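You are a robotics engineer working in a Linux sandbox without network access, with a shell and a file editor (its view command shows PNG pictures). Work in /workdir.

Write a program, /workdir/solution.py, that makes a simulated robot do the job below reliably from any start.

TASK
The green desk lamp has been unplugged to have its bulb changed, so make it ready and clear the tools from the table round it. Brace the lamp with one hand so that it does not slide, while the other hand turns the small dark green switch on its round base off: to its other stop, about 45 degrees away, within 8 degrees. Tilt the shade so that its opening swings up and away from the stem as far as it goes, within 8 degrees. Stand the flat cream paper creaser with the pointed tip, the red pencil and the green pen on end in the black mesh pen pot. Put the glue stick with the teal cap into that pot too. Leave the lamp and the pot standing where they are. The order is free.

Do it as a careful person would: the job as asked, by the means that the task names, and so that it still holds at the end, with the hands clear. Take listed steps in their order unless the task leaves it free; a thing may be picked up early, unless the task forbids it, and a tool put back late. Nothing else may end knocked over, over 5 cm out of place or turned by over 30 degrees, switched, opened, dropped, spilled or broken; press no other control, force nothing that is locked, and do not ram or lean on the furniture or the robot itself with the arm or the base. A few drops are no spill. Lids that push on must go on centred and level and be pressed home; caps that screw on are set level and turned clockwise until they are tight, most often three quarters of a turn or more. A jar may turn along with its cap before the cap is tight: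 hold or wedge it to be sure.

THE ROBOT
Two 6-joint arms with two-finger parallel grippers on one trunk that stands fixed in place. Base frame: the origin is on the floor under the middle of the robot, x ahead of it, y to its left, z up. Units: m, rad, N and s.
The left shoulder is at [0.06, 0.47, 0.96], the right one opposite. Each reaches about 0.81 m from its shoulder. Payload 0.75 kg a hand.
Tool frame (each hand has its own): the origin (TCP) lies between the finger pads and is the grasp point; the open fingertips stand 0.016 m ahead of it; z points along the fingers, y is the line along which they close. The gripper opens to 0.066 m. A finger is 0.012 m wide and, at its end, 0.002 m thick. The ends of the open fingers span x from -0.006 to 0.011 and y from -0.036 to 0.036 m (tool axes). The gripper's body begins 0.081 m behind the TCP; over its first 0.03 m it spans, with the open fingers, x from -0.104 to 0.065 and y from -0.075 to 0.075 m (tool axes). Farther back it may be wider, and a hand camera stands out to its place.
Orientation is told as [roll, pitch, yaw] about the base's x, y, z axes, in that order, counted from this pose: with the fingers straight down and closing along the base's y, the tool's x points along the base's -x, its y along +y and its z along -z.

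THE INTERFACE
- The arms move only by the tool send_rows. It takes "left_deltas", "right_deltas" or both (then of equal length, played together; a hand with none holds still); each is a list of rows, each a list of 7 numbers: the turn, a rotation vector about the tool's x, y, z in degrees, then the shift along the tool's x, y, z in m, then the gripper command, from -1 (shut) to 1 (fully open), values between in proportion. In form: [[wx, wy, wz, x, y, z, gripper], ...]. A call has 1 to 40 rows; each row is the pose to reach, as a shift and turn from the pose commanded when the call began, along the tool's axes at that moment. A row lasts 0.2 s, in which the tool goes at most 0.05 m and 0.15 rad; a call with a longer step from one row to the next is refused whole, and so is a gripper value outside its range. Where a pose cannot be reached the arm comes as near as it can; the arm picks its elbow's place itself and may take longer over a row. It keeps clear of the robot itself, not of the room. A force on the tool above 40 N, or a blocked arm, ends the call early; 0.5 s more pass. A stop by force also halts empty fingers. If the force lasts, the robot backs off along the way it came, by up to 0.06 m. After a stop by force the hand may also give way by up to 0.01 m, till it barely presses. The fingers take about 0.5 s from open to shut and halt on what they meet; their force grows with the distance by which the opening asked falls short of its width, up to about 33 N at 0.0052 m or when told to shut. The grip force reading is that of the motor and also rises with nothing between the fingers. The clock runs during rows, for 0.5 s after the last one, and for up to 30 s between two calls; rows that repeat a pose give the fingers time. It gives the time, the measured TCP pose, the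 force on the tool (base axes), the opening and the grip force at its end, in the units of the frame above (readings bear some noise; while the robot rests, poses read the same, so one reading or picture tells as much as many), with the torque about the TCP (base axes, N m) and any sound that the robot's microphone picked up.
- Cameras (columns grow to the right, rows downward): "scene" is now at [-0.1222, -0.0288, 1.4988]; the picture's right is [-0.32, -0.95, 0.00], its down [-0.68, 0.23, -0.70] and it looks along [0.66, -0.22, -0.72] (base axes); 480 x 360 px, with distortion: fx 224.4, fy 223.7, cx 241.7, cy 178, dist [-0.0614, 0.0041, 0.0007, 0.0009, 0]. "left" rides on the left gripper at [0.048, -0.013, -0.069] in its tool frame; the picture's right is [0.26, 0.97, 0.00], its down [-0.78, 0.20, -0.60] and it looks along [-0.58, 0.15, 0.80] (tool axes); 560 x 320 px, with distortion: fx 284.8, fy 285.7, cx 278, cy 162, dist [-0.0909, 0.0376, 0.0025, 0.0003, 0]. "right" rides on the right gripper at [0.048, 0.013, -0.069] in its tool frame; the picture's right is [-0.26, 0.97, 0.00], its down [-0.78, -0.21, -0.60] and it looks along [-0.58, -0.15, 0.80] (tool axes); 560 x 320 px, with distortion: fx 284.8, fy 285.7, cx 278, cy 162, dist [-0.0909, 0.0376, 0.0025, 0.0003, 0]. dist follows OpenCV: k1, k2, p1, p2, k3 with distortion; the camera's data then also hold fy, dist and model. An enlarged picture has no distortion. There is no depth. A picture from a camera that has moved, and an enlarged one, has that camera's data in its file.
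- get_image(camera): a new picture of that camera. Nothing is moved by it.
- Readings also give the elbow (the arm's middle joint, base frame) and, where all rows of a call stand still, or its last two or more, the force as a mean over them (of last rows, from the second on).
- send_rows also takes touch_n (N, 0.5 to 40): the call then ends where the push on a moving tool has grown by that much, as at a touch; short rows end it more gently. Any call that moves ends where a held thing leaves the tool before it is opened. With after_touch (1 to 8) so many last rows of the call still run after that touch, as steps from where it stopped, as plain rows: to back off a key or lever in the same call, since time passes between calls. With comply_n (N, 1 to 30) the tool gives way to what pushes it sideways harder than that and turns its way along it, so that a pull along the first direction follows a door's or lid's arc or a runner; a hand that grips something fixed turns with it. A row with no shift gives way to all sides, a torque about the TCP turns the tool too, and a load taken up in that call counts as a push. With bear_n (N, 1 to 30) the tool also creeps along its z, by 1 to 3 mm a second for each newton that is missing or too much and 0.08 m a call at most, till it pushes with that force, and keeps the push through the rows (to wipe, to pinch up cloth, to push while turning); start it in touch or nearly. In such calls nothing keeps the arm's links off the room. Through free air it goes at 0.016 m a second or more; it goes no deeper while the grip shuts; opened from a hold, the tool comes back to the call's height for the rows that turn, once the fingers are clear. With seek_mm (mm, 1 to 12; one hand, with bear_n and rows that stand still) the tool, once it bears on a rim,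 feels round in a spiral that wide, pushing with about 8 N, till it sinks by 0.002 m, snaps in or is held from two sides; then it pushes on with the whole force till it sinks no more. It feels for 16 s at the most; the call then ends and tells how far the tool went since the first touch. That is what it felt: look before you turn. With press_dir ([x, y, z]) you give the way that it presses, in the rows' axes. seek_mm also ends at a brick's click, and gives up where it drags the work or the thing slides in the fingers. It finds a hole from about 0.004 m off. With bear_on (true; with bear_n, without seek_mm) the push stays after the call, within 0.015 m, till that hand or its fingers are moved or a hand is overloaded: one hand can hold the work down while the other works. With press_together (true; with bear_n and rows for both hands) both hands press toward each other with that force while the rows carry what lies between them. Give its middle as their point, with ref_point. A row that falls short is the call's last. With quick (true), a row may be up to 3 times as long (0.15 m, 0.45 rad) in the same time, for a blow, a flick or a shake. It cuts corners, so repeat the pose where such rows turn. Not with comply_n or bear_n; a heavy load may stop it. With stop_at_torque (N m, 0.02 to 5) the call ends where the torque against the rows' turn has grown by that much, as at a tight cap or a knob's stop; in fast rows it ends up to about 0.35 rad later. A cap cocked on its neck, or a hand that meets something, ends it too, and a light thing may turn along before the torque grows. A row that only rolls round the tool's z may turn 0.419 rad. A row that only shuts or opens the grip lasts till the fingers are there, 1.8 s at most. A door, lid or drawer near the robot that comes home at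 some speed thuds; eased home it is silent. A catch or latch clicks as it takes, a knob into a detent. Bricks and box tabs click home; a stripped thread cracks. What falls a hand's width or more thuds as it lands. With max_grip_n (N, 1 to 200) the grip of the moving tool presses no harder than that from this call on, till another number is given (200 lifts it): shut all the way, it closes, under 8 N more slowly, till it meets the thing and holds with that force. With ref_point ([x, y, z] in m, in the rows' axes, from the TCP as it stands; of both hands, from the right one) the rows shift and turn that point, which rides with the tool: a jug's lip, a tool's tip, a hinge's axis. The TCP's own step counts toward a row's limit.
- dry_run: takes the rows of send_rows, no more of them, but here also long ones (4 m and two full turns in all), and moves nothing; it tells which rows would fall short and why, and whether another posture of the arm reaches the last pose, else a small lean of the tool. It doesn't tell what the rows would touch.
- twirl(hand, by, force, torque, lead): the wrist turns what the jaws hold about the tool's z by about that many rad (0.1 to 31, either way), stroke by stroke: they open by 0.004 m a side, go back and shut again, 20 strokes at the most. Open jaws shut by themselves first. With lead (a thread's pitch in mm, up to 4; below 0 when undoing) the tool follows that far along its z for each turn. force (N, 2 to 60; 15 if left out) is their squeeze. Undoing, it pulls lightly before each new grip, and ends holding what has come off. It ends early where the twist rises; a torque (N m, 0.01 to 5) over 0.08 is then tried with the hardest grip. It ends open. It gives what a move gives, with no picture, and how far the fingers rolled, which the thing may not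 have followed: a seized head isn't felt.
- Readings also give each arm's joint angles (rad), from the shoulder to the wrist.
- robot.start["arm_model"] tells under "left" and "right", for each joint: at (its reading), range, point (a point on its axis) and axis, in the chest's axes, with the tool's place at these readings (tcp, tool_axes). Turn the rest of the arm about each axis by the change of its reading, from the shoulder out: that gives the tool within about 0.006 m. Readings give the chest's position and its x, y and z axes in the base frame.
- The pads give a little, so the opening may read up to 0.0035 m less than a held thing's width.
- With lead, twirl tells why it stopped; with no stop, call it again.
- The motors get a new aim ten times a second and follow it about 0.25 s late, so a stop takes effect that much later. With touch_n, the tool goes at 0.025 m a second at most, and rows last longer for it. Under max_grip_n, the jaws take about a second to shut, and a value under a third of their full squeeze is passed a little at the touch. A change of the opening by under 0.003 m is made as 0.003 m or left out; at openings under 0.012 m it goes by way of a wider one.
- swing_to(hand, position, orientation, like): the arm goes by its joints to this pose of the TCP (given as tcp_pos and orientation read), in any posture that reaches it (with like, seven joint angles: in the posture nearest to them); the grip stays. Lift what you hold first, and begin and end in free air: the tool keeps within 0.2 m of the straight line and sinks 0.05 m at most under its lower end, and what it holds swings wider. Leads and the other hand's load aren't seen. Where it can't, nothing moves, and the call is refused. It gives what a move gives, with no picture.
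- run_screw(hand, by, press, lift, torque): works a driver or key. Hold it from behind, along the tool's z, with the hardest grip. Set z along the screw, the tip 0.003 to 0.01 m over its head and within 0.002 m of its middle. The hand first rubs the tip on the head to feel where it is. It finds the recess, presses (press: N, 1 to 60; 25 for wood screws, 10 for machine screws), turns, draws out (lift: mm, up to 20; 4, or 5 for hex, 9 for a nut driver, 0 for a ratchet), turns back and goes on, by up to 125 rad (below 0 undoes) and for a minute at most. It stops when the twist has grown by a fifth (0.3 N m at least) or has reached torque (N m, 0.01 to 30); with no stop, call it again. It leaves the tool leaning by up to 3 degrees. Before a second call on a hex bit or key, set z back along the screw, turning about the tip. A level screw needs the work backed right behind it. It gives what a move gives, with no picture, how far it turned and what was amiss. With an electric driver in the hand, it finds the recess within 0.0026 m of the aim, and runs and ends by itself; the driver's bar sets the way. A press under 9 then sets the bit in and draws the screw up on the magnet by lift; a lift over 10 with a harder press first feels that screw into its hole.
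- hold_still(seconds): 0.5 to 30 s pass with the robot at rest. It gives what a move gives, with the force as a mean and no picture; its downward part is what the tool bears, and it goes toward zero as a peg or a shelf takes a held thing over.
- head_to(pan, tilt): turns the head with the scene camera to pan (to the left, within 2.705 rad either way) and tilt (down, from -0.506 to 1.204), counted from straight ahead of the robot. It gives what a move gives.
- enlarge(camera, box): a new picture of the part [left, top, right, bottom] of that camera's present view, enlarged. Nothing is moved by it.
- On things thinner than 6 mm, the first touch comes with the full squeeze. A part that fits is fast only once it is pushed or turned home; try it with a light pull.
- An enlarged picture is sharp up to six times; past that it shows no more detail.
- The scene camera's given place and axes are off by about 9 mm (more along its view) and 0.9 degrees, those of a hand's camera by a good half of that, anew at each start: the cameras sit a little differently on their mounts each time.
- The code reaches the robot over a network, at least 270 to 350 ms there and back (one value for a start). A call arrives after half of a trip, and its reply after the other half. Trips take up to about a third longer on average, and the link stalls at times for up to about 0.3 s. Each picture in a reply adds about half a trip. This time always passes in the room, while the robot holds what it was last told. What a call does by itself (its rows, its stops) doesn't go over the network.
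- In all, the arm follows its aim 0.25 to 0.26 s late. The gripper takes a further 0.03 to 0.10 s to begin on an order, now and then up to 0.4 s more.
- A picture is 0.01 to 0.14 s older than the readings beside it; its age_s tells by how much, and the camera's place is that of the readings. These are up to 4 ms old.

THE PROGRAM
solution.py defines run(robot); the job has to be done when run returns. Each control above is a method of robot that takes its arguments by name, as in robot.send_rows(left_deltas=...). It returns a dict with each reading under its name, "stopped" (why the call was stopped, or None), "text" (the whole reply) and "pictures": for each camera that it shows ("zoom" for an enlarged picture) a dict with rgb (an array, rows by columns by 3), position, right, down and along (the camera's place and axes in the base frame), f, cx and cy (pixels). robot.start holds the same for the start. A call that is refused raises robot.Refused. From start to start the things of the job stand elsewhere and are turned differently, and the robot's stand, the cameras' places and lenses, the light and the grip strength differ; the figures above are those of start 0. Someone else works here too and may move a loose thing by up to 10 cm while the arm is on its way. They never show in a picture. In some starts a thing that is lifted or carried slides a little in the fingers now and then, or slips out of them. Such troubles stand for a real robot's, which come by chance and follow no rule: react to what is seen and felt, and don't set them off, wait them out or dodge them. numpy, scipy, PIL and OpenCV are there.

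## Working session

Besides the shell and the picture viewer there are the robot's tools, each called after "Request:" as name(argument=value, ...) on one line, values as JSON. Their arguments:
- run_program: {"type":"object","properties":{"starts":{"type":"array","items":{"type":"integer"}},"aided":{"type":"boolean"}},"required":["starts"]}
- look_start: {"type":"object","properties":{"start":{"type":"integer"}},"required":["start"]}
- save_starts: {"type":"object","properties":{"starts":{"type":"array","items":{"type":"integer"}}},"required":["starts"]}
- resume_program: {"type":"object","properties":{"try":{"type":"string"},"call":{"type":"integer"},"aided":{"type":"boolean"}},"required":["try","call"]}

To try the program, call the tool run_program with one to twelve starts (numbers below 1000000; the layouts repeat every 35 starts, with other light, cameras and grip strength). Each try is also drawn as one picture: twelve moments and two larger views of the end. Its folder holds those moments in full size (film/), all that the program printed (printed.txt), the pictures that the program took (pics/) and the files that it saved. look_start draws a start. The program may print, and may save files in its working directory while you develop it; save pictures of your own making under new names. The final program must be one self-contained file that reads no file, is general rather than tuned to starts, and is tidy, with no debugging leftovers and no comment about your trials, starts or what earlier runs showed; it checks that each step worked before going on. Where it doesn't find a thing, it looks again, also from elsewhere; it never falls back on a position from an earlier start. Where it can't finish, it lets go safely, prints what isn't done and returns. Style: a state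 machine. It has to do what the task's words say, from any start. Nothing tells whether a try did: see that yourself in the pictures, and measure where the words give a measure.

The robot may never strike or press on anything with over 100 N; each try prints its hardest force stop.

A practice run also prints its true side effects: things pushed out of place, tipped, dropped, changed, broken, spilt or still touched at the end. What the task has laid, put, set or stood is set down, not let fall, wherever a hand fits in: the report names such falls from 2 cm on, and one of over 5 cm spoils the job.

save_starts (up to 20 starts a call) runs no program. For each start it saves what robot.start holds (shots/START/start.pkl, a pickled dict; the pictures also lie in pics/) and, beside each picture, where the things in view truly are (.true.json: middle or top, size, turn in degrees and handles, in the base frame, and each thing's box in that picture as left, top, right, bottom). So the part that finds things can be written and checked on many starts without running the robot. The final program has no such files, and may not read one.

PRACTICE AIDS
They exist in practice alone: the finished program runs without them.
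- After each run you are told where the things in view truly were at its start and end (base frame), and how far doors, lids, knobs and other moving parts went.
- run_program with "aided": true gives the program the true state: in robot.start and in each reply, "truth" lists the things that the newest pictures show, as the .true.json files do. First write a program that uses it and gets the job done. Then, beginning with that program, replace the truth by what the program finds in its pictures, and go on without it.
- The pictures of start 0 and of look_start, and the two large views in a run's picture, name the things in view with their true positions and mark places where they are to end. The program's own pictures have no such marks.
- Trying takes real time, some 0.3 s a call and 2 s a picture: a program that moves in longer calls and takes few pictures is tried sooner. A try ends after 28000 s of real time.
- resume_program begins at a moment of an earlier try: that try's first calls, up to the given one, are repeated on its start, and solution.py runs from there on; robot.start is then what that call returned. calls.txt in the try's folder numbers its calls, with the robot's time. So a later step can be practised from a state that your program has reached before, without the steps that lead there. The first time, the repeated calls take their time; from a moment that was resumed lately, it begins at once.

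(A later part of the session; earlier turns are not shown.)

```bash
cd /workdir; cat src/40_planning.py src/50_arm.py
```

```text
# ---------------------------------------------------------------- keeping clear

LEAST_GAP = 0.002
PLATFORM_FRONT, PLATFORM_TOP = 0.17, 0.835


def finger_balls(opening):
    """Balls (x, y, z, radius in tool axes) that fill the two fingers."""
    one = [(x, r, z, r) for z, r, xs in ((14, 2, (0.5, 6.5)), (7, 3, (-2, 8)), (-1, 4.5, (-4, 9.5)), (-11, 6.5, (-6, 11)),
                                         (-23, 9, (-9, 12)), (-36, 11, (-13, 15)), (-51, 12, (-19, 0, 19)),
                                         (-68, 12, (-11, 11))) for x in xs]
    one = np.array(one) / 1000 + [0, opening / 2, 0, 0]
    return np.r_[one, one * [1, -1, 1, 1]]


def finger_solids(opening):
    """Corners of two wedges that cover the fingers with a little to spare."""
    sections = np.array([(18, -4, 10, 4), (-20, -20, 18, 21), (-58, -35, 33, 28)]) / 1000
    sections = np.concatenate([np.linspace(a, b, 6) for a, b in zip(sections, sections[1:])])
    wedge = np.array([(x, opening / 2 + y, z) for z, back, front, thick in sections for x in (back, front) for y in (-0.0025, thick)])
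    return np.array([wedge, wedge * [1, -1, 1]])


def body_balls(side):
    """Balls that cover the rail, the two camera housings and the wrist with a little to spare."""
    rail = [(x, y, -88, 15) for x in (-12, 12) for y in np.linspace(-62, 62, 7)]
    housing = [(x, y, z, 19) for x, z in ((-77, -124), (-102, -113)) for y in (-12, 12)] + [(-48, 0, -130, 16)]
    camera = [(53, -13 * side, -82, 16), (33, -13 * side, -86, 9)]
    wrist = [(-6, 0, -120, 34), (0, 0, -160, 36), (0, 0, -200, 38)]
    return (np.array(rail + housing + camera + wrist) + [0, 0, 0, 3]) / 1000


def hand_balls(side, opening):
    return np.r_[finger_balls(opening), body_balls(side)]


def arm_balls(side, q, carried):
    """Centres and radii of the balls of a whole arm; carried are those that ride on the tool."""
    tcp, axes, elbow, forearm = forward(side, q)
    hand = tcp[:, None] + carried[:, :3] @ np.swapaxes(axes, 1, 2)
    lower = elbow[:, None] + np.linspace(0, 0.26, 7)[:, None] * forearm[:, None, :, 2]
    upper = elbow[:, None] + np.array([0.2, 0.4, 0.6])[:, None] * (shoulder(side) - elbow)[:, None]
    return np.concatenate([hand, lower, upper], 1), np.r_[carried[:, 3], [0.05, 0.043, 0.041, 0.045, 0.055, 0.055, 0.047], [0.065] * 3]


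def cone_distance(start, end, start_radius, end_radius, points):
    """Signed distance of points from a solid cone with flat ends."""
    size = length(end - start)
    offset = points - start
    along = offset @ ((end - start) / size)
    radial = np.sqrt(np.maximum(np.einsum("...i,...i", offset, offset) - along ** 2, 0))
    flare = (end_radius - start_radius) / size
    side = (radial - start_radius - flare * np.clip(along, 0, size)) / np.hypot(1, flare)
    ends = np.maximum(-along, along - size)
    return np.hypot(np.maximum(side, 0), np.maximum(ends, 0)) + np.minimum(np.maximum(side, ends), 0)


def solids(cones):
    """Distance functions of cones."""
    return [partial(cone_distance, *cone) for cone in cones]


def table_distance(points):
    return points[..., 2] - TABLE


def platform_distance(points):
    return np.maximum(points[..., 0] - PLATFORM_FRONT, points[..., 2] - PLATFORM_TOP)


def balls_distance(centres, radii, points):
    squares = (points ** 2).sum(-1)[..., None] - 2 * points @ centres.T + (centres ** 2).sum(-1)
    return (np.sqrt(np.maximum(squares, 0)) - radii).min(-1)


class Space:
    """The room that one arm has to move in.

    Obstacles, targets and doubts are distance functions. The working balls among the carried
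    ones may touch the targets; doubts are kept clear of where that can be done.
    """

    def __init__(self, side, carried, obstacles, targets, doubts, working):
        self.side, self.carried, self.obstacles, self.targets, self.doubts = side, carried, obstacles, targets, doubts
        self.working = np.flatnonzero(working)

    def clearance(self, q):
        q = np.asarray(q)
        flat = q.reshape(-1, 6)
        gaps = [self.batch(flat[k:k + 400]) for k in range(0, len(flat), 400)]
        return np.concatenate(gaps or [np.zeros(0)]).reshape(q.shape[:-1])

    def batch(self, q):
        centres, radii = arm_balls(self.side, q, self.carried)

        def nearest(distances):
            return np.min([distance(centres) for distance in distances] + [np.ones(centres.shape[:2])], 0) - radii

        target, doubt = nearest(self.targets), nearest(self.doubts)
        target[:, self.working] = 1.0
        hand = len(self.carried)
        own = length(centres[:, :hand] - shoulder(self.side) + 0.04 * UP) - radii[:hand] - 0.11
        doubt = np.maximum(doubt, LEAST_GAP + 0.001 + 0.02 * doubt)
        return np.minimum(np.min([nearest(self.obstacles), target, doubt], (0, 2)), own.min(-1))

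    def route(self, start, goal, margin=0.025):
        """Waypoints from start to goal that keep the margin, or as much of it as the two ends allow."""
        ends = np.array([start, goal])
        at_ends = self.clearance(ends)

        def passable(a, b):
            q = np.linspace(a, b, 2 + int(travel(a, b) / 0.012))
            needed = np.min([gap - 0.003 + 0.1 * travel(q, end) for gap, end in zip(at_ends, ends)], 0)
            return np.all(self.clearance(q) > np.minimum(margin, needed))

        if passable(start, goal):
            return ends
        rng = np.random.default_rng(0)
        trees = [[(start,)], [(goal,)]]
        for attempt in range(1500):
            grown, other = trees[attempt % 2], trees[1 - attempt % 2]
            aim = start + rng.uniform() * (goal - start) + rng.normal(size=6) * [0.3, 0.4, 0.4, 0.5, 0.5, 0.5]
            aim = np.clip(aim, JOINT_LOW, JOINT_HIGH)
            branch = min(grown, key=lambda path: travel(path[-1], aim))
            aim = branch[-1] + (aim - branch[-1]) * min(1, rng.uniform(0.05, 0.3) / travel(branch[-1], aim))
            if not passable(branch[-1], aim):
                continue
            grown.append(branch + (aim,))
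            link = min(other, key=lambda path: travel(path[-1], aim))
            if passable(aim, link[-1]):
                path = list(grown[-1] + link[::-1])[::1 - 2 * (attempt % 2)]
                short = [0]
                while short[-1] < len(path) - 1:
                    short.append(next(k for k in range(len(path) - 1, short[-1], -1)
                                      if k == short[-1] + 1 or passable(path[short[-1]], path[k])))
                return np.array([path[k] for k in short])
        raise Trouble("there is no clear way for the arm")


def travel(a, b):
    """About how far the hand's parts go between two postures."""
    return length((np.asarray(a) - b) * [0.55, 0.55, 0.42, 0.18, 0.22, 0.12])


def solve_line(side, tcps, axes):
    """Joint angles along rows of poses (..., n), and the least room that they leave to the limits."""
    q, room = inverse(side, tcps, np.broadcast_to(axes, tcps.shape + (3,)))
    smooth = np.abs(np.diff(q, axis=-2)).max((-1, -2), initial=0) < 1.0
    return q, np.where(smooth, room.min(-1), -1.0)


def merit(room, gap):
    """How good a way is, from the room to the joints' limits and the gap to the surroundings."""
    good = (room > 0.02) & (gap > LEAST_GAP)
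    return np.where(good, np.sqrt(np.clip(room / 0.3, 0, 1)) + 2 * np.sqrt(np.clip((gap - LEAST_GAP) / 0.018, 0, 1)), -np.inf)


def judge(side, tcps, axes, spaces, bonus=0.0, most=1500):
    """Joint angles and merit of many ways, each a few poses (ways, poses, 3) with a space for each pose."""
    q, room = solve_line(side, tcps, axes)
    hope = merit(room, 1.0) + bonus
    alive = np.argsort(-hope)[:min(most, np.isfinite(hope).sum())]
    gap = np.zeros(len(q))
    gap[alive] = 1.0
    for k, space in reversed(list(enumerate(spaces))):
        gap[alive] = np.minimum(gap[alive], space.clearance(q[alive, k]))
        alive = alive[gap[alive] > LEAST_GAP]
    return q, merit(room, gap) + bonus


# ---------------------------------------------------------------- moving

class Servo:
    """Learns how far from its command each joint comes to rest: its sag, less the friction in its way."""

    # For each joint, in mrad: the offset, the sag per N m of load, the friction, and the friction per N m.
    EXPECTED = [(0, 0, 2.5, 0), (-3.4, 2.9, 10.8, 1.2), (0, 0, 8.5, 0), (0, 20, 4, 0), (0, 5, 6, 0), (0, 0, 6, 0)]
    SPREAD = [(2, 0, 1, 0), (3, 0.5, 2, 0.3), (2, 0.7, 2, 0), (5, 15, 2, 0), (2, 6, 2, 0), (4, 0, 2, 0)]
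    DRIFT = [(3, 0, 1, 0), (4, 0, 2, 0), (4, 0, 1.5, 0), (9, 0, 1.5, 0), (4, 0, 1.5, 0), (8, 0, 1.5, 0)]

    def __init__(self, side):
        self.side, self.terms = side, np.array(self.EXPECTED) / 1000
        self.doubt = self.variances(self.SPREAD)

    @staticmethod
    def variances(spreads):
        return np.eye(4) * (np.array(spreads)[:, None] / 1000) ** 2

    def factors(self, q, direction):
        load = np.r_[0, joint_loads(self.side, q), 0]
        return np.c_[np.ones(6), load, -direction, -direction * np.abs(load)]

    def offset(self, q, direction):
        return (self.factors(q, direction) * self.terms).sum(1)

    def learn(self, q, direction, offset, distance):
        """A Kalman step for the joints that have just moved."""
        self.doubt += self.variances(self.DRIFT) * (0.02 + distance)
        factors = self.factors(q, direction) * np.abs(direction)[:, None]
        link = np.einsum("jab,jb->ja", self.doubt, factors)
        gain = link / ((link * factors).sum(1, keepdims=True) + 0.0012 ** 2)
        self.terms += gain * np.clip(offset - self.offset(q, direction), -0.015, 0.015)[:, None]
        self.doubt -= gain[:, :, None] * link[:, None]


class Arm:
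    """One arm, moved in calibrated joint angles with its sag and friction allowed for."""

    def __init__(self, rig, name):
        self.rig, self.name, self.side = rig, name, SIDES[name]
        self.servo = Servo(self.side)
        self.command, self.grip = self.read_joints(), 1.0
        self.way_out = []

    def read_joints(self):
        return np.delete(np.array(self.rig.state[self.name + "_joint angles"], float), 2)

    def joints(self):
        q = self.read_joints()
        return q + self.rig.calibration.joint_errors(self.side, q)

    def pose(self):
        return forward(self.side, self.joints())[:2]

    def opening(self):
        return self.rig.state[self.name + "_opening"]

    def balls(self):
        centres, radii = arm_balls(self.side, self.joints()[None], hand_balls(self.side, self.opening()))
        return centres[0], radii

    def distance(self):
        """The distance function of this arm as it stands, with a margin."""
        centres, radii = self.balls()
        return partial(balls_distance, centres, radii + 0.012)

    def follow(self, waypoints, speed=0.2, free=True):
        """Go through waypoints, easing in and out, and let the joints relax there.

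        Free means that the arm touches nothing, so that the servo can learn from the move.
        """
        waypoints = np.array(waypoints)
        marks = np.r_[0, np.cumsum(travel(waypoints[1:], waypoints[:-1]) + 1e-9)]
        count = int(np.ceil(1.5 * marks[-1] / (0.2 * speed)))
        ease = np.linspace(0, 1, count + 2)[1:]
        path = np.stack([np.interp(marks[-1] * ease ** 2 * (3 - 2 * ease), marks, q) for q in waypoints.T], -1)
        commands, turning_point, direction = [], waypoints[0], np.zeros(6)
        for q in path:
            moved = np.abs(q - turning_point) > 0.002
            direction = np.where(moved, np.sign(q - turning_point), direction)
            turning_point = np.where(moved, q, turning_point)
            commands.append(self.command_for(q, direction))
        self.send(commands + [commands[-1], commands[-1], self.command_for(path[-1], 0.25 * direction)])
        if free and travel(path[-1], HOME) > 0.1:
            self.servo.learn(path[-1], direction, self.read_joints() - commands[-1], marks[-1])

    def command_for(self, q, direction):
        return q - self.rig.calibration.joint_errors(self.side, q) - self.servo.offset(q, direction)

    def send(self, commands):
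        """Play joint commands as rows of tool poses."""
        fine = []
        for a, b in zip([self.command] + commands[:-1], commands):
            (p, q), (r, s) = forward(self.side, [a, b])[:2]
            steps = max(length(q - p) / 0.045, length(turn_vector(r.T @ s)) / 0.135, 1e-3)
            fine.extend(np.linspace(a, b, 1 + int(np.ceil(steps)))[1:])
        for k in range(0, len(fine), 40):
            origin, origin_axes = forward(self.side, self.command)[:2]
            tcps, axes = forward(self.side, fine[k:k + 40])[:2]
            rows = np.c_[np.degrees(turn_vector(origin_axes.T @ axes)), (tcps - origin) @ origin_axes, np.full(len(tcps), self.grip)]
            reply = self.rig.call("send_rows", **{self.name + "_deltas": rows.tolist()})
            self.command = fine[k:k + 40][-1]
            if reply["stopped"]:
                self.command = self.read_joints()
                raise Trouble(f"the {self.name} arm was stopped: {reply['stopped']}")

    def anchor(self):
        """Command the home pose outright, so that the rows count from a known pose."""
        tcp, axes = forward(self.side, HOME)[:2]
        reply = self.rig.call("swing_to", hand=self.name, position=tcp.tolist(), like=np.insert(HOME, 2, 0).tolist(),
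                              orientation=Rotation.from_matrix(axes @ FINGERS_DOWN).as_euler("xyz").tolist())
        self.command = self.read_joints() if reply["stopped"] else HOME

    def settle(self, goal, tolerance=0.0015):
        """Nudge the arm until the tool rests at this posture."""
        for _ in range(3):
            if length(self.pose()[0] - forward(self.side, goal)[0]) < tolerance:
                break
            self.follow([self.joints(), goal])

    def line(self, tcp, axes=None, speed=0.08, settle=False, free=True):
        """Move the tool straight to a pose."""
        start, start_axes = self.pose()
        axes = start_axes if axes is None else axes
        share = np.linspace(0, 1, 9)[:, None]
        q, room = solve_line(self.side, start + share * (tcp - start),
                             start_axes @ turn(share * turn_vector(start_axes.T @ axes)))
        if room < -0.06:
            raise Trouble(f"the {self.name} arm can't go that way")
        self.follow(q, speed, free)
        if settle:
            self.settle(q[-1])

    def press_along(self, postures, speed=0.03):
        """Go through postures against a resistance, adding to each aim what the arm lags by, within bounds."""
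        aim, lag = self.joints(), 0
        for q in postures:
            self.follow([aim, q + lag], speed, free=False)
            aim = q + lag
            lag = (aim - self.joints()) * min(1, 0.022 / travel(aim, self.joints()))

    def holds(self):
        return self.grip == -1 and self.opening() > EMPTY

    def back_off(self):
        """Take the noted way out from among the things."""
        while self.way_out:
            self.line(self.pose()[0] + self.way_out.pop(0), free=False)

    def set_opening(self, opening):
        self.grip = float(np.clip(2 * opening / MAX_OPENING - 1, -1, 1))
        self.send([self.command] * 4)


class Rig:
    """The robot with its latest readings, its cameras and their calibration."""

    def __init__(self, robot):
        self.robot, self.state = robot, robot.start
        self.calibration = Calibration()
        self.arms = {name: Arm(self, name) for name in SIDES}
        self.overview, self.table = None, None
        for name, side in SIDES.items():
            picture = robot.start["pictures"][name]
            axes = Rotation.from_euler("xyz", robot.start[name + "_orientation"]).as_matrix() @ FINGERS_DOWN
            self.calibration.mount[side] = (axes.T @ (picture["position"] - np.array(robot.start[name + "_tcp_pos"])),
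                                            axes.T @ camera_axes(picture))

    def call(self, control, **arguments):
        try:
            reply = getattr(self.robot, control)(**arguments)
        except self.robot.Refused as refusal:
            raise Trouble(f"{control} was refused: {refusal}") from refusal
        if "clock" in reply:
            self.state = reply
        return reply

    def picture(self, camera):
        return self.call("get_image", camera=camera)["pictures"][camera]

    def arm_solids(self, arms):
        corners = unit(np.array(combinations(*[[-1, 0, 1]] * 3)).T + 1e-9)
        return [centre + 1.05 * radius * corners for arm in arms for centre, radius in zip(*arm.balls())]

    def close_up(self, points, least=84):
        """An enlarged scene picture that holds these points."""
        view = self.calibration.scene_view(self.overview)
        pixels = view.project(np.reshape(points, (-1, 3)))
        width = min(max(least, *(np.ptp(pixels, axis=0) * [1, 4 / 3])), view.size[0])
        half = np.array([width / 2, width * 3 / 8])
        middle = np.clip((pixels.min(0) + pixels.max(0)) / 2, half, view.size - half)
        box = np.round(np.r_[middle - half, middle + half]).astype(int).tolist()
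        picture = self.call("enlarge", camera="scene", box=box)["pictures"]["zoom"]
        return self.calibration.scene_view(picture).hide(self.arm_solids(self.arms.values()))

    def tiles(self, xs, ys):
        """Enlarged pictures of the table between these lines."""
        return [self.close_up([(x, y, TABLE) for x in depth for y in (width[0] - 0.015, width[1] + 0.015)])
                for depth in zip(xs, xs[1:]) for width in zip(ys, ys[1:])]

    def map_table(self):
        self.call("head_to", pan=0.0, tilt=0.85)
        self.overview = self.picture("scene")
        self.table = TableMap(self.tiles([0.19, 0.44, 0.8], [-0.53, -0.26, 0.01, 0.28, 0.55]))

    def hand_look(self, arm):
        """A hand picture; where it shows enough of the table, it also refines the calibration."""
        picture, q = self.picture(arm.name), arm.read_joints()
        clear = View(picture, *self.calibration.camera_in_tool(arm.side)).hide(finger_solids(arm.opening())).clear
        self.calibration.register(arm.side, q, picture, clear, self.table, self.overview)
        others = [other for other in self.arms.values() if other is not arm]
        return View(picture, *self.calibration.hand_pose(arm.side, q), clear).hide(self.arm_solids(others))
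```

```bash
cd /workdir; cat src/60_plans.py
```

```text
# ---------------------------------------------------------------- planning the steps

ATTITUDES = np.r_[leaning(0.0, 0.0, np.radians(np.arange(0, 360, 15))),
                  leaning(*np.radians(combinations(np.arange(0, 360, 15), np.arange(15, 106, 15), np.arange(0, 360, 22.5))))]
# The shut fingers' ends, finely, for working out where they touch a thing.
PUSHER = np.array([(3.5 - 0.08 * depth + way * (3 - 0.09 * depth), 0, 16 - depth, 1.6 + 0.38 * depth)
                   for depth in np.arange(1.5, 28, 2.5) for way in (-1, 1)]) / 1000
# Where along the part to push, how far the aim may be off, how far to go past the stop,
# and pairs of an offset along the hinge and how far the fingers reach past the aim.
PUSHES = {"switch": (0.029, 0.0035, np.radians(9), [(0, 0.002), (0, 0.011)]),
          "shade": (0.085, 0.007, np.radians(4), [(offset, 0.002) for offset in (-0.03, -0.015, 0, 0.015, 0.03)])}
# How far back the hand waits, and by how much the fingers are wider than a thing when they come and when they go.
HOVER, COMING, GOING = 0.055, 0.026, 0.014


class Plan(SimpleNamespace):
    """A way for one arm: at least the arm, joint angles q of its main poses, and its merit."""


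def best_plans(arm, q, merits, count=1, **more):
    """The best few ways that differ from each other."""
    order, plans = np.argsort(-merits)[:np.isfinite(merits).sum()], []
    while len(order) and len(plans) < count:
        k = order[0]
        plans.append(Plan(arm=arm, q=q[k], merit=merits[k], **{name: values[k] for name, values in more.items()}))
        order = order[travel(q[order, -1], q[k, -1]) > 0.06]
    return plans


def best_of(plans, failure):
    if not plans:
        raise Trouble(failure)
    return max(plans, key=lambda plan: plan.merit)


def hand_for(grip, centre, tool_axes):
    """The hand's pose that has a tool at this pose, raised if the fingertips would be in the table."""
    axes = tool_axes @ np.swapaxes(grip[1], -1, -2)
    tcp = centre - np.einsum("...ij,...j->...i", axes, grip[0])
    lowest = tcp[..., 2] + (axes[..., 2, :] @ FINGERTIP_CORNERS.T).min(-1)
    return tcp + np.multiply.outer(np.maximum(TABLE - lowest, 0), UP), axes


class Desk:
    """What is known of the things on the table, and the plans that follow from it."""

    def __init__(self, rig):
        self.rig, self.arms = rig, list(rig.arms.values())
        self.lamp, self.pot, self.tools = Lamp(), Pot(), the_tools()
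        self.table, self.clutter = None, None
        self.footholds = np.zeros((0, 3))

    def other(self, arm):
        return self.arms[1 - self.arms.index(arm)]

    def tool_cones(self, place, but=None):
        return [cone for tool in self.tools if tool.place == place and tool is not but for cone in tool.cones()]

    def space(self, arm, opening=None, tool=None, grip=None, lamp=None, targets=(), touching=False):
        """The room for an arm. A tool is left out of it, and is carried if its pose in the grip is given.

        If touching, the fingertips and that tool may touch the table; they may always touch the targets.
        """
        hand = hand_balls(arm.side, arm.opening() if opening is None else opening)
        carried = hand if grip is None else np.r_[hand, tool.balls(*grip)]
        obstacles = solids((self.lamp.cones() if lamp is None else lamp) + self.tool_cones("table", tool))
        obstacles += [self.pot.wall_distance, platform_distance, self.other(arm).distance()] + [table_distance] * (not touching)
        doubts = solids(self.tool_cones("pot", tool))
        doubts += [self.clutter.distance if self.clutter else lambda points: points[..., 2] - TABLE - Clutter.HEIGHT]
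        working = np.r_[hand[:, 2] > -0.015, np.ones(len(carried) - len(hand), bool)]
        return Space(arm.side, carried, obstacles, solids(targets) + [table_distance] * touching, doubts, working)

    def plan_look(self, arm, target, distance, direction):
        """A posture from which the hand's camera sees a point, about along a direction."""
        position, lens_axes = self.rig.calibration.camera_in_tool(arm.side)
        rays = ATTITUDES @ lens_axes @ unit([0.0, -0.2, 1])
        tcps = target - distance * rays - ATTITUDES @ position
        strain = travel(inverse(arm.side, tcps, ATTITUDES)[0], HOME)
        q, merits = judge(arm.side, tcps[:, None], ATTITUDES[:, None], [self.space(arm, MAX_OPENING)], 5 * rays @ unit(direction) - strain, 400)
        return best_of(best_plans(arm, q, merits), "there is no place to look from")

    def hidden(self, arm, q, points):
        """The share of these points that the arm in each posture hides from the scene camera."""
        centres, radii = arm_balls(arm.side, q, body_balls(arm.side))
        offsets = centres - self.rig.table.position
        along = offsets @ unit(points - self.rig.table.position).T
        return (length(offsets)[..., None] ** 2 - along ** 2 < radii[:, None] ** 2).any(1).mean(1)

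    # The lamp

    def brace_plans(self, arm, part):
        """Ways to take the stem between the fingers, out of the part's way: low for the switch, high for the shade."""
        origin, lamp_axes = self.lamp.frame()
        heights, towards, tilt, roll = combinations(np.arange(0.08, 0.24, 0.025), np.radians(np.arange(0, 360, 12)),
                                                    np.radians([50, 60, 70, 80, 90]), [0, np.pi])
        stem = np.stack([np.interp(1000 * heights, Lamp.STEM[:, 2], column) for column in Lamp.STEM.T], -1) / 1000
        axes = leaning(towards, tilt, roll)
        tcps = origin + stem @ lamp_axes.T - axes @ [0.0035, 0, 0.002]
        tcps = np.stack([tcps - back * axes[..., 2] for back in (HOVER, HOVER / 2, 0)], 1)
        swept = [cone for angle in np.linspace(0, self.lamp.angles[part], 3, endpoint=False) for cone in self.lamp.part_cones(part, angle)]
        space = self.space(arm, 0.045, lamp=self.lamp.cones() + swept)
        q, merits = judge(arm.side, tcps, axes[:, None], [space] * 3, {"switch": -6, "shade": 8}[part] * heights)
        return best_plans(arm, q, merits, 40, tcps=tcps, axes=axes)

    def touch_points(self, part, angle, axes, offsets, overlaps):
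        """TCPs at which shut fingers, coming from behind, just touch a part at an angle; and the way they push."""
        pivot, part_axes = self.lamp.part_frame(part, angle)
        hinge = self.lamp.frame()[1] @ Lamp.HINGES[part][1]
        way = unit(np.cross(part_axes[:, 2], hinge))
        aims = pivot + PUSHES[part][0] * part_axes[:, 2] + offsets @ [hinge, np.cross(hinge, way)]
        tcps = aims - axes @ FINGERTIP + overlaps[:, None] * axes[..., 2] - 0.08 * way
        tips, surfaces = PUSHER[:, :3] @ np.swapaxes(axes, 1, 2), solids(self.lamp.part_cones(part, angle))
        for _ in range(12):
            gap = np.min([surface(tcps[:, None] + tips) - PUSHER[:, 3] for surface in surfaces], (0, 2))
            tcps = tcps + gap[:, None] * way
        return tcps, way

    def push_path(self, part, axes, offsets, overlaps, count):
        """TCPs from a hover to just behind a part, and on with it to its stop."""
        angles = np.linspace(self.lamp.angles[part], -PUSHES[part][2], count)
        touches, ways = zip(*[self.touch_points(part, angle, axes, offsets, overlaps) for angle in angles])
        behind = touches[0] - 2 * PUSHES[part][1] * ways[0]
        return np.stack([behind - HOVER * axes[..., 2], behind, *touches], 1), angles

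    def push_plans(self, arm, part):
        """Ways to push a part to its stop that meet it squarely and forgive a small error of aim."""
        reach, error, _, aims = PUSHES[part]
        pivot, part_axes = self.lamp.part_frame(part)
        attitudes = ATTITUDES[inverse(arm.side, pivot + reach * part_axes[:, 2], ATTITUDES)[1] > -0.15]
        attitude, aim = combinations(np.arange(len(attitudes)), np.arange(len(aims)))
        axes, offsets, overlaps = attitudes[attitude], np.array(aims)[aim] * [1, 0], np.array(aims)[aim, 1]
        tcps, angles = self.push_path(part, axes, offsets, overlaps, 3)
        rest = self.lamp.base_cones() + self.lamp.stem_cones() + self.lamp.part_cones("shade" if part == "switch" else "switch")
        spaces = [self.space(arm, 0.0, lamp=rest, targets=self.lamp.part_cones(part, angle)) for angle in np.r_[angles[[0, 0]], angles]]
        q, merits = judge(arm.side, tcps, axes[:, None], spaces, most=4000)
        alive = np.flatnonzero(np.isfinite(merits))
        slopes = []
        for k, angle in enumerate(angles):
            for miss in error * np.array([(1, 0), (-1, 0), (0, 1), (0, -1)]):
                moved, way = self.touch_points(part, angle, axes[alive], offsets[alive] + miss, overlaps[alive])
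                slopes.append(np.abs((moved - tcps[alive, k + 2]) @ way) / error)
        merits[alive] -= np.where(np.max(slopes, 0) < 2, 1.5 * np.max(slopes, 0) + 2.5 * np.mean(slopes, 0), np.inf)
        return best_plans(arm, q, merits, 25, axes=axes, offsets=offsets, overlaps=overlaps)

    def plan_braced_push(self, part):
        """A way for one arm to hold the lamp and one for the other to push the part."""
        pairs = []
        for arm in self.arms:
            holder = self.other(arm)
            pushes = self.push_plans(arm, part)
            for brace in self.brace_plans(holder, part) if pushes else []:
                centres, radii = arm_balls(holder.side, brace.q[-1:], hand_balls(holder.side, 0.012))
                for push in pushes:
                    balls = arm_balls(arm.side, push.q, hand_balls(arm.side, 0.0))
                    gap = (balls_distance(centres[0], radii, balls[0]) - balls[1]).min() - 0.012
                    if gap > LEAST_GAP:
                        pairs.append(Plan(brace=brace, push=push, merit=0.6 * brace.merit + push.merit + merit(1.0, gap)))
        return best_of(pairs, f"the hands can't get at the {part} together")

    # The tools

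    def grips(self, tool):
        """Poses in the hand that a tool can be taken with as it stands or lies, and a bonus for each."""
        centre, axes = (part[0] for part in tool.resting(np.zeros((1, 3)), tool.upright()))
        if tool.upright():
            towards, tilt, roll = combinations(np.radians(np.arange(0, 360, 15)), np.radians([0, 15, 30]), [0, np.pi])
            hand_axes = leaning(towards, tilt, roll)
            tcps = centre + tool.holds.max() * UP - hand_axes @ [0.0035, 0, 0.008]
        else:
            hold, tilt, roll = combinations(tool.holds, np.radians([-45, -30, -15, 0, 15, 30, 45]), [0, np.pi])
            hand_axes = leaning(0 * tilt, tilt, roll)
            tcps = centre + np.outer(hold, [1, 0, 0]) - hand_axes @ PADS
            tcps[:, 2] = TABLE + max(0.0, tool.thickness / 2 - 0.007) - (hand_axes[:, 2] @ FINGERTIP_CORNERS.T).min(1)
        return relative(tcps, hand_axes, centre, axes), -0.5 * np.abs(tilt)

    def table_ways(self, arm, tool, grip, centre, tool_axes, bonus):
        """Ways from a hover down to a tool on the table and up with it, for many grips or for many poses."""
        tcps, axes = hand_for(grip, centre, tool_axes)
        tcps = np.stack([tcps - HOVER * axes[..., 2], tcps - HOVER / 2 * axes[..., 2], tcps, tcps + 0.03 * UP, tcps + 0.06 * UP], 1)
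        spaces = [self.space(arm, tool.width + COMING, tool, touching=True)] * 3 + [self.space(arm, tool.width, tool)] * 2
        return judge(arm.side, tcps, axes[:, None], spaces, bonus)

    def insert_plans(self, arm, tool, grip, finely=False, drop=0.005, near=None):
        """The best way to lower a held tool into the pot, the end that is farther from the fingers first."""
        down = grip[1][:, 0] * np.sign((grip[0] - PADS) @ grip[1][:, 0])
        foot = grip[0] + tool.length / 2 * down
        places = np.r_[ring(0, 0.018, 12), ring(0, 0.009, 6), [np.zeros(3)]] if finely else np.r_[ring(0, 0.018, 4), [np.zeros(3)]]
        leans = np.r_[[np.eye(3)], turn(ring(0, 0.16, 6))] if finely else np.eye(3)[None]
        place, lean, spin = combinations(np.arange(len(places)), np.arange(len(leans)), np.radians(np.arange(0, 360, 15)))
        axes = leans[lean] @ about_z(spin) @ Rotation.align_vectors(-UP, down)[0].as_matrix()
        feet, upward = self.pot.centre + places[place] + (Pot.FLOOR + drop) * UP, leans[lean][..., 2]
        tcps = (feet - axes @ foot)[:, None] + np.array([Pot.HEIGHT + 0.022, 0.08, 0.04, 0])[:, None] * upward[:, None]
        tcps = np.concatenate([tcps, tcps[:, -1:], tcps[:, -1:] + 0.04 * unit(UP - axes[:, None, :, 2])], 1)
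        hovers = inverse(arm.side, tcps[:, 0], axes)[0]
        bonus = -2 * self.hidden(arm, hovers, np.concatenate([ring(self.pot.centre + z * UP, 0.03, 4) for z in (0.02, 0.1, 0.15)]))
        if tool.stands:
            bonus += 30 * length(places[place]) - 0.5 * (lean > 0)
        else:
            bonus += 2 * (upward * axes[..., 2])[:, :2].sum(1)
        if near is not None:
            bonus -= 6 * travel(hovers, near)
        spaces = [self.space(arm, tool.width, tool, grip, touching=True)] * 4 + [self.space(arm, tool.width + GOING, tool)] * 2
        q, merits = judge(arm.side, tcps, axes[:, None], spaces, bonus, 1200)
        return best_plans(arm, q, merits - 30 * drop, tcps=tcps, axes=axes, feet=feet, upward=upward)

    def gentlest_insert(self, arm, tool, grip, **options):
        """Ways into the pot that set the tool on its floor, or else as near to it as the fingers can get."""
        for drop in (0.005, 0.017, 0.035)[:1 + 2 * tool.stands]:
            plans = self.insert_plans(arm, tool, grip, drop=drop, **options)
            if plans:
                break
        return plans

    def free_poses(self, tool):
        """Poses for a tool on bare wood, away from the edge and from the other things, with a bonus for each."""
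        trials = np.array(combinations(np.arange(0.24, 0.66, 0.025), np.arange(-0.4, 0.42, 0.025), np.radians(np.arange(0, 360, 20)))).T
        centres, axes = tool.resting(trials, tool.upright())
        points = centres[:, None] + np.linspace(-0.5, 0.5, 7)[:, None] * tool.length * axes[:, None, :, 0]
        own = self.table.unmasked().hide([cone_corners(*cone, 0.008) for cone in tool.cones()])
        bare = cv2.morphologyEx((self.table.wood | (own.clear == 0)).astype(np.uint8), cv2.MORPH_CLOSE, np.ones((7, 7), np.uint8))
        cells = self.table.cell(points)
        room = PIXEL * cv2.distanceTransform(bare, cv2.DIST_L2, 3)[cells[..., 0], cells[..., 1]]
        others = solids(self.lamp.cones() + self.pot.cones() + self.tool_cones("table", tool))
        # The floor looks like the table, whose front edge is only known to lie before the places where things have lain.
        ahead = points[..., None, :] - self.footholds
        inward = (ahead[..., 0] - 0.2 * np.abs(ahead[..., 1])).max(-1) + 0.015
        room = np.min([room, inward] + [distance(points) for distance in others], (0, 2)) - tool.width / 2
        return centres[room > 0.015], axes[room > 0.015], 25 * np.minimum(room[room > 0.015], 0.05) - 1.25

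    def plan_put_down(self, arm, tool, grip, takers=()):
        """A way to lay a held tool down: nearby, or where one of the takers (arm, grip, merit) can go on with it."""
        centres, axes, bonus = self.free_poses(tool)
        if takers:
            bonus = bonus + np.max([self.table_ways(taker, tool, its_grip, centres, axes, bonus)[1] + worth - bonus
                                    for taker, its_grip, worth in takers], 0)
        else:
            bonus = bonus - 5 * length(centres - arm.pose()[0])
        q, merits = self.table_ways(arm, tool, grip, centres, axes, bonus)
        return best_plans(arm, q, merits, centre=centres, tool_axes=axes)

    def plan_grasp(self, tool):
        """A grasp from which the tool can go into the pot; its takers are those who do that if this arm can't."""
        (grip_centres, grip_axes), bonus = self.grips(tool)
        grips = list(zip(grip_centres, grip_axes))
        direct, grasps, takers = [], [], []
        for arm in self.arms:
            known = {}
            worth = np.full(len(grips), -np.inf)
            for k, grip in enumerate(grips if length(self.pot.centre - shoulder(arm.side)) < 0.85 else []):
                key = tuple(np.round(np.r_[500 * grip[0], 20 * grip[1][:, 0]]).astype(int))
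                if key not in known:
                    known[key] = max([plan.merit for plan in self.gentlest_insert(arm, tool, grip)], default=-np.inf)
                worth[k] = known[key]
            q, merits = self.table_ways(arm, tool, (grip_centres, grip_axes), tool.centre, tool.axes, bonus)
            direct += best_plans(arm, q, merits + worth, grip=grips, takers=[()] * len(grips))
            grasps += best_plans(arm, q, merits, 3, grip=grips)
            takers += [(arm, grips[k], worth[k] + bonus[k]) for k in np.argsort(-worth - bonus)[:3] if np.isfinite(worth[k])]
        if takers and max([plan.merit for plan in direct], default=0) < 3:
            for grasp in grasps:
                direct += [Plan(**dict(vars(grasp), takers=takers, merit=min(grasp.merit, 3) + put.merit - 7.5))
                           for put in self.plan_put_down(grasp.arm, tool, grasp.grip, takers)]
        return best_of(direct, f"there is no way to get the {tool.name} into the pot")
```

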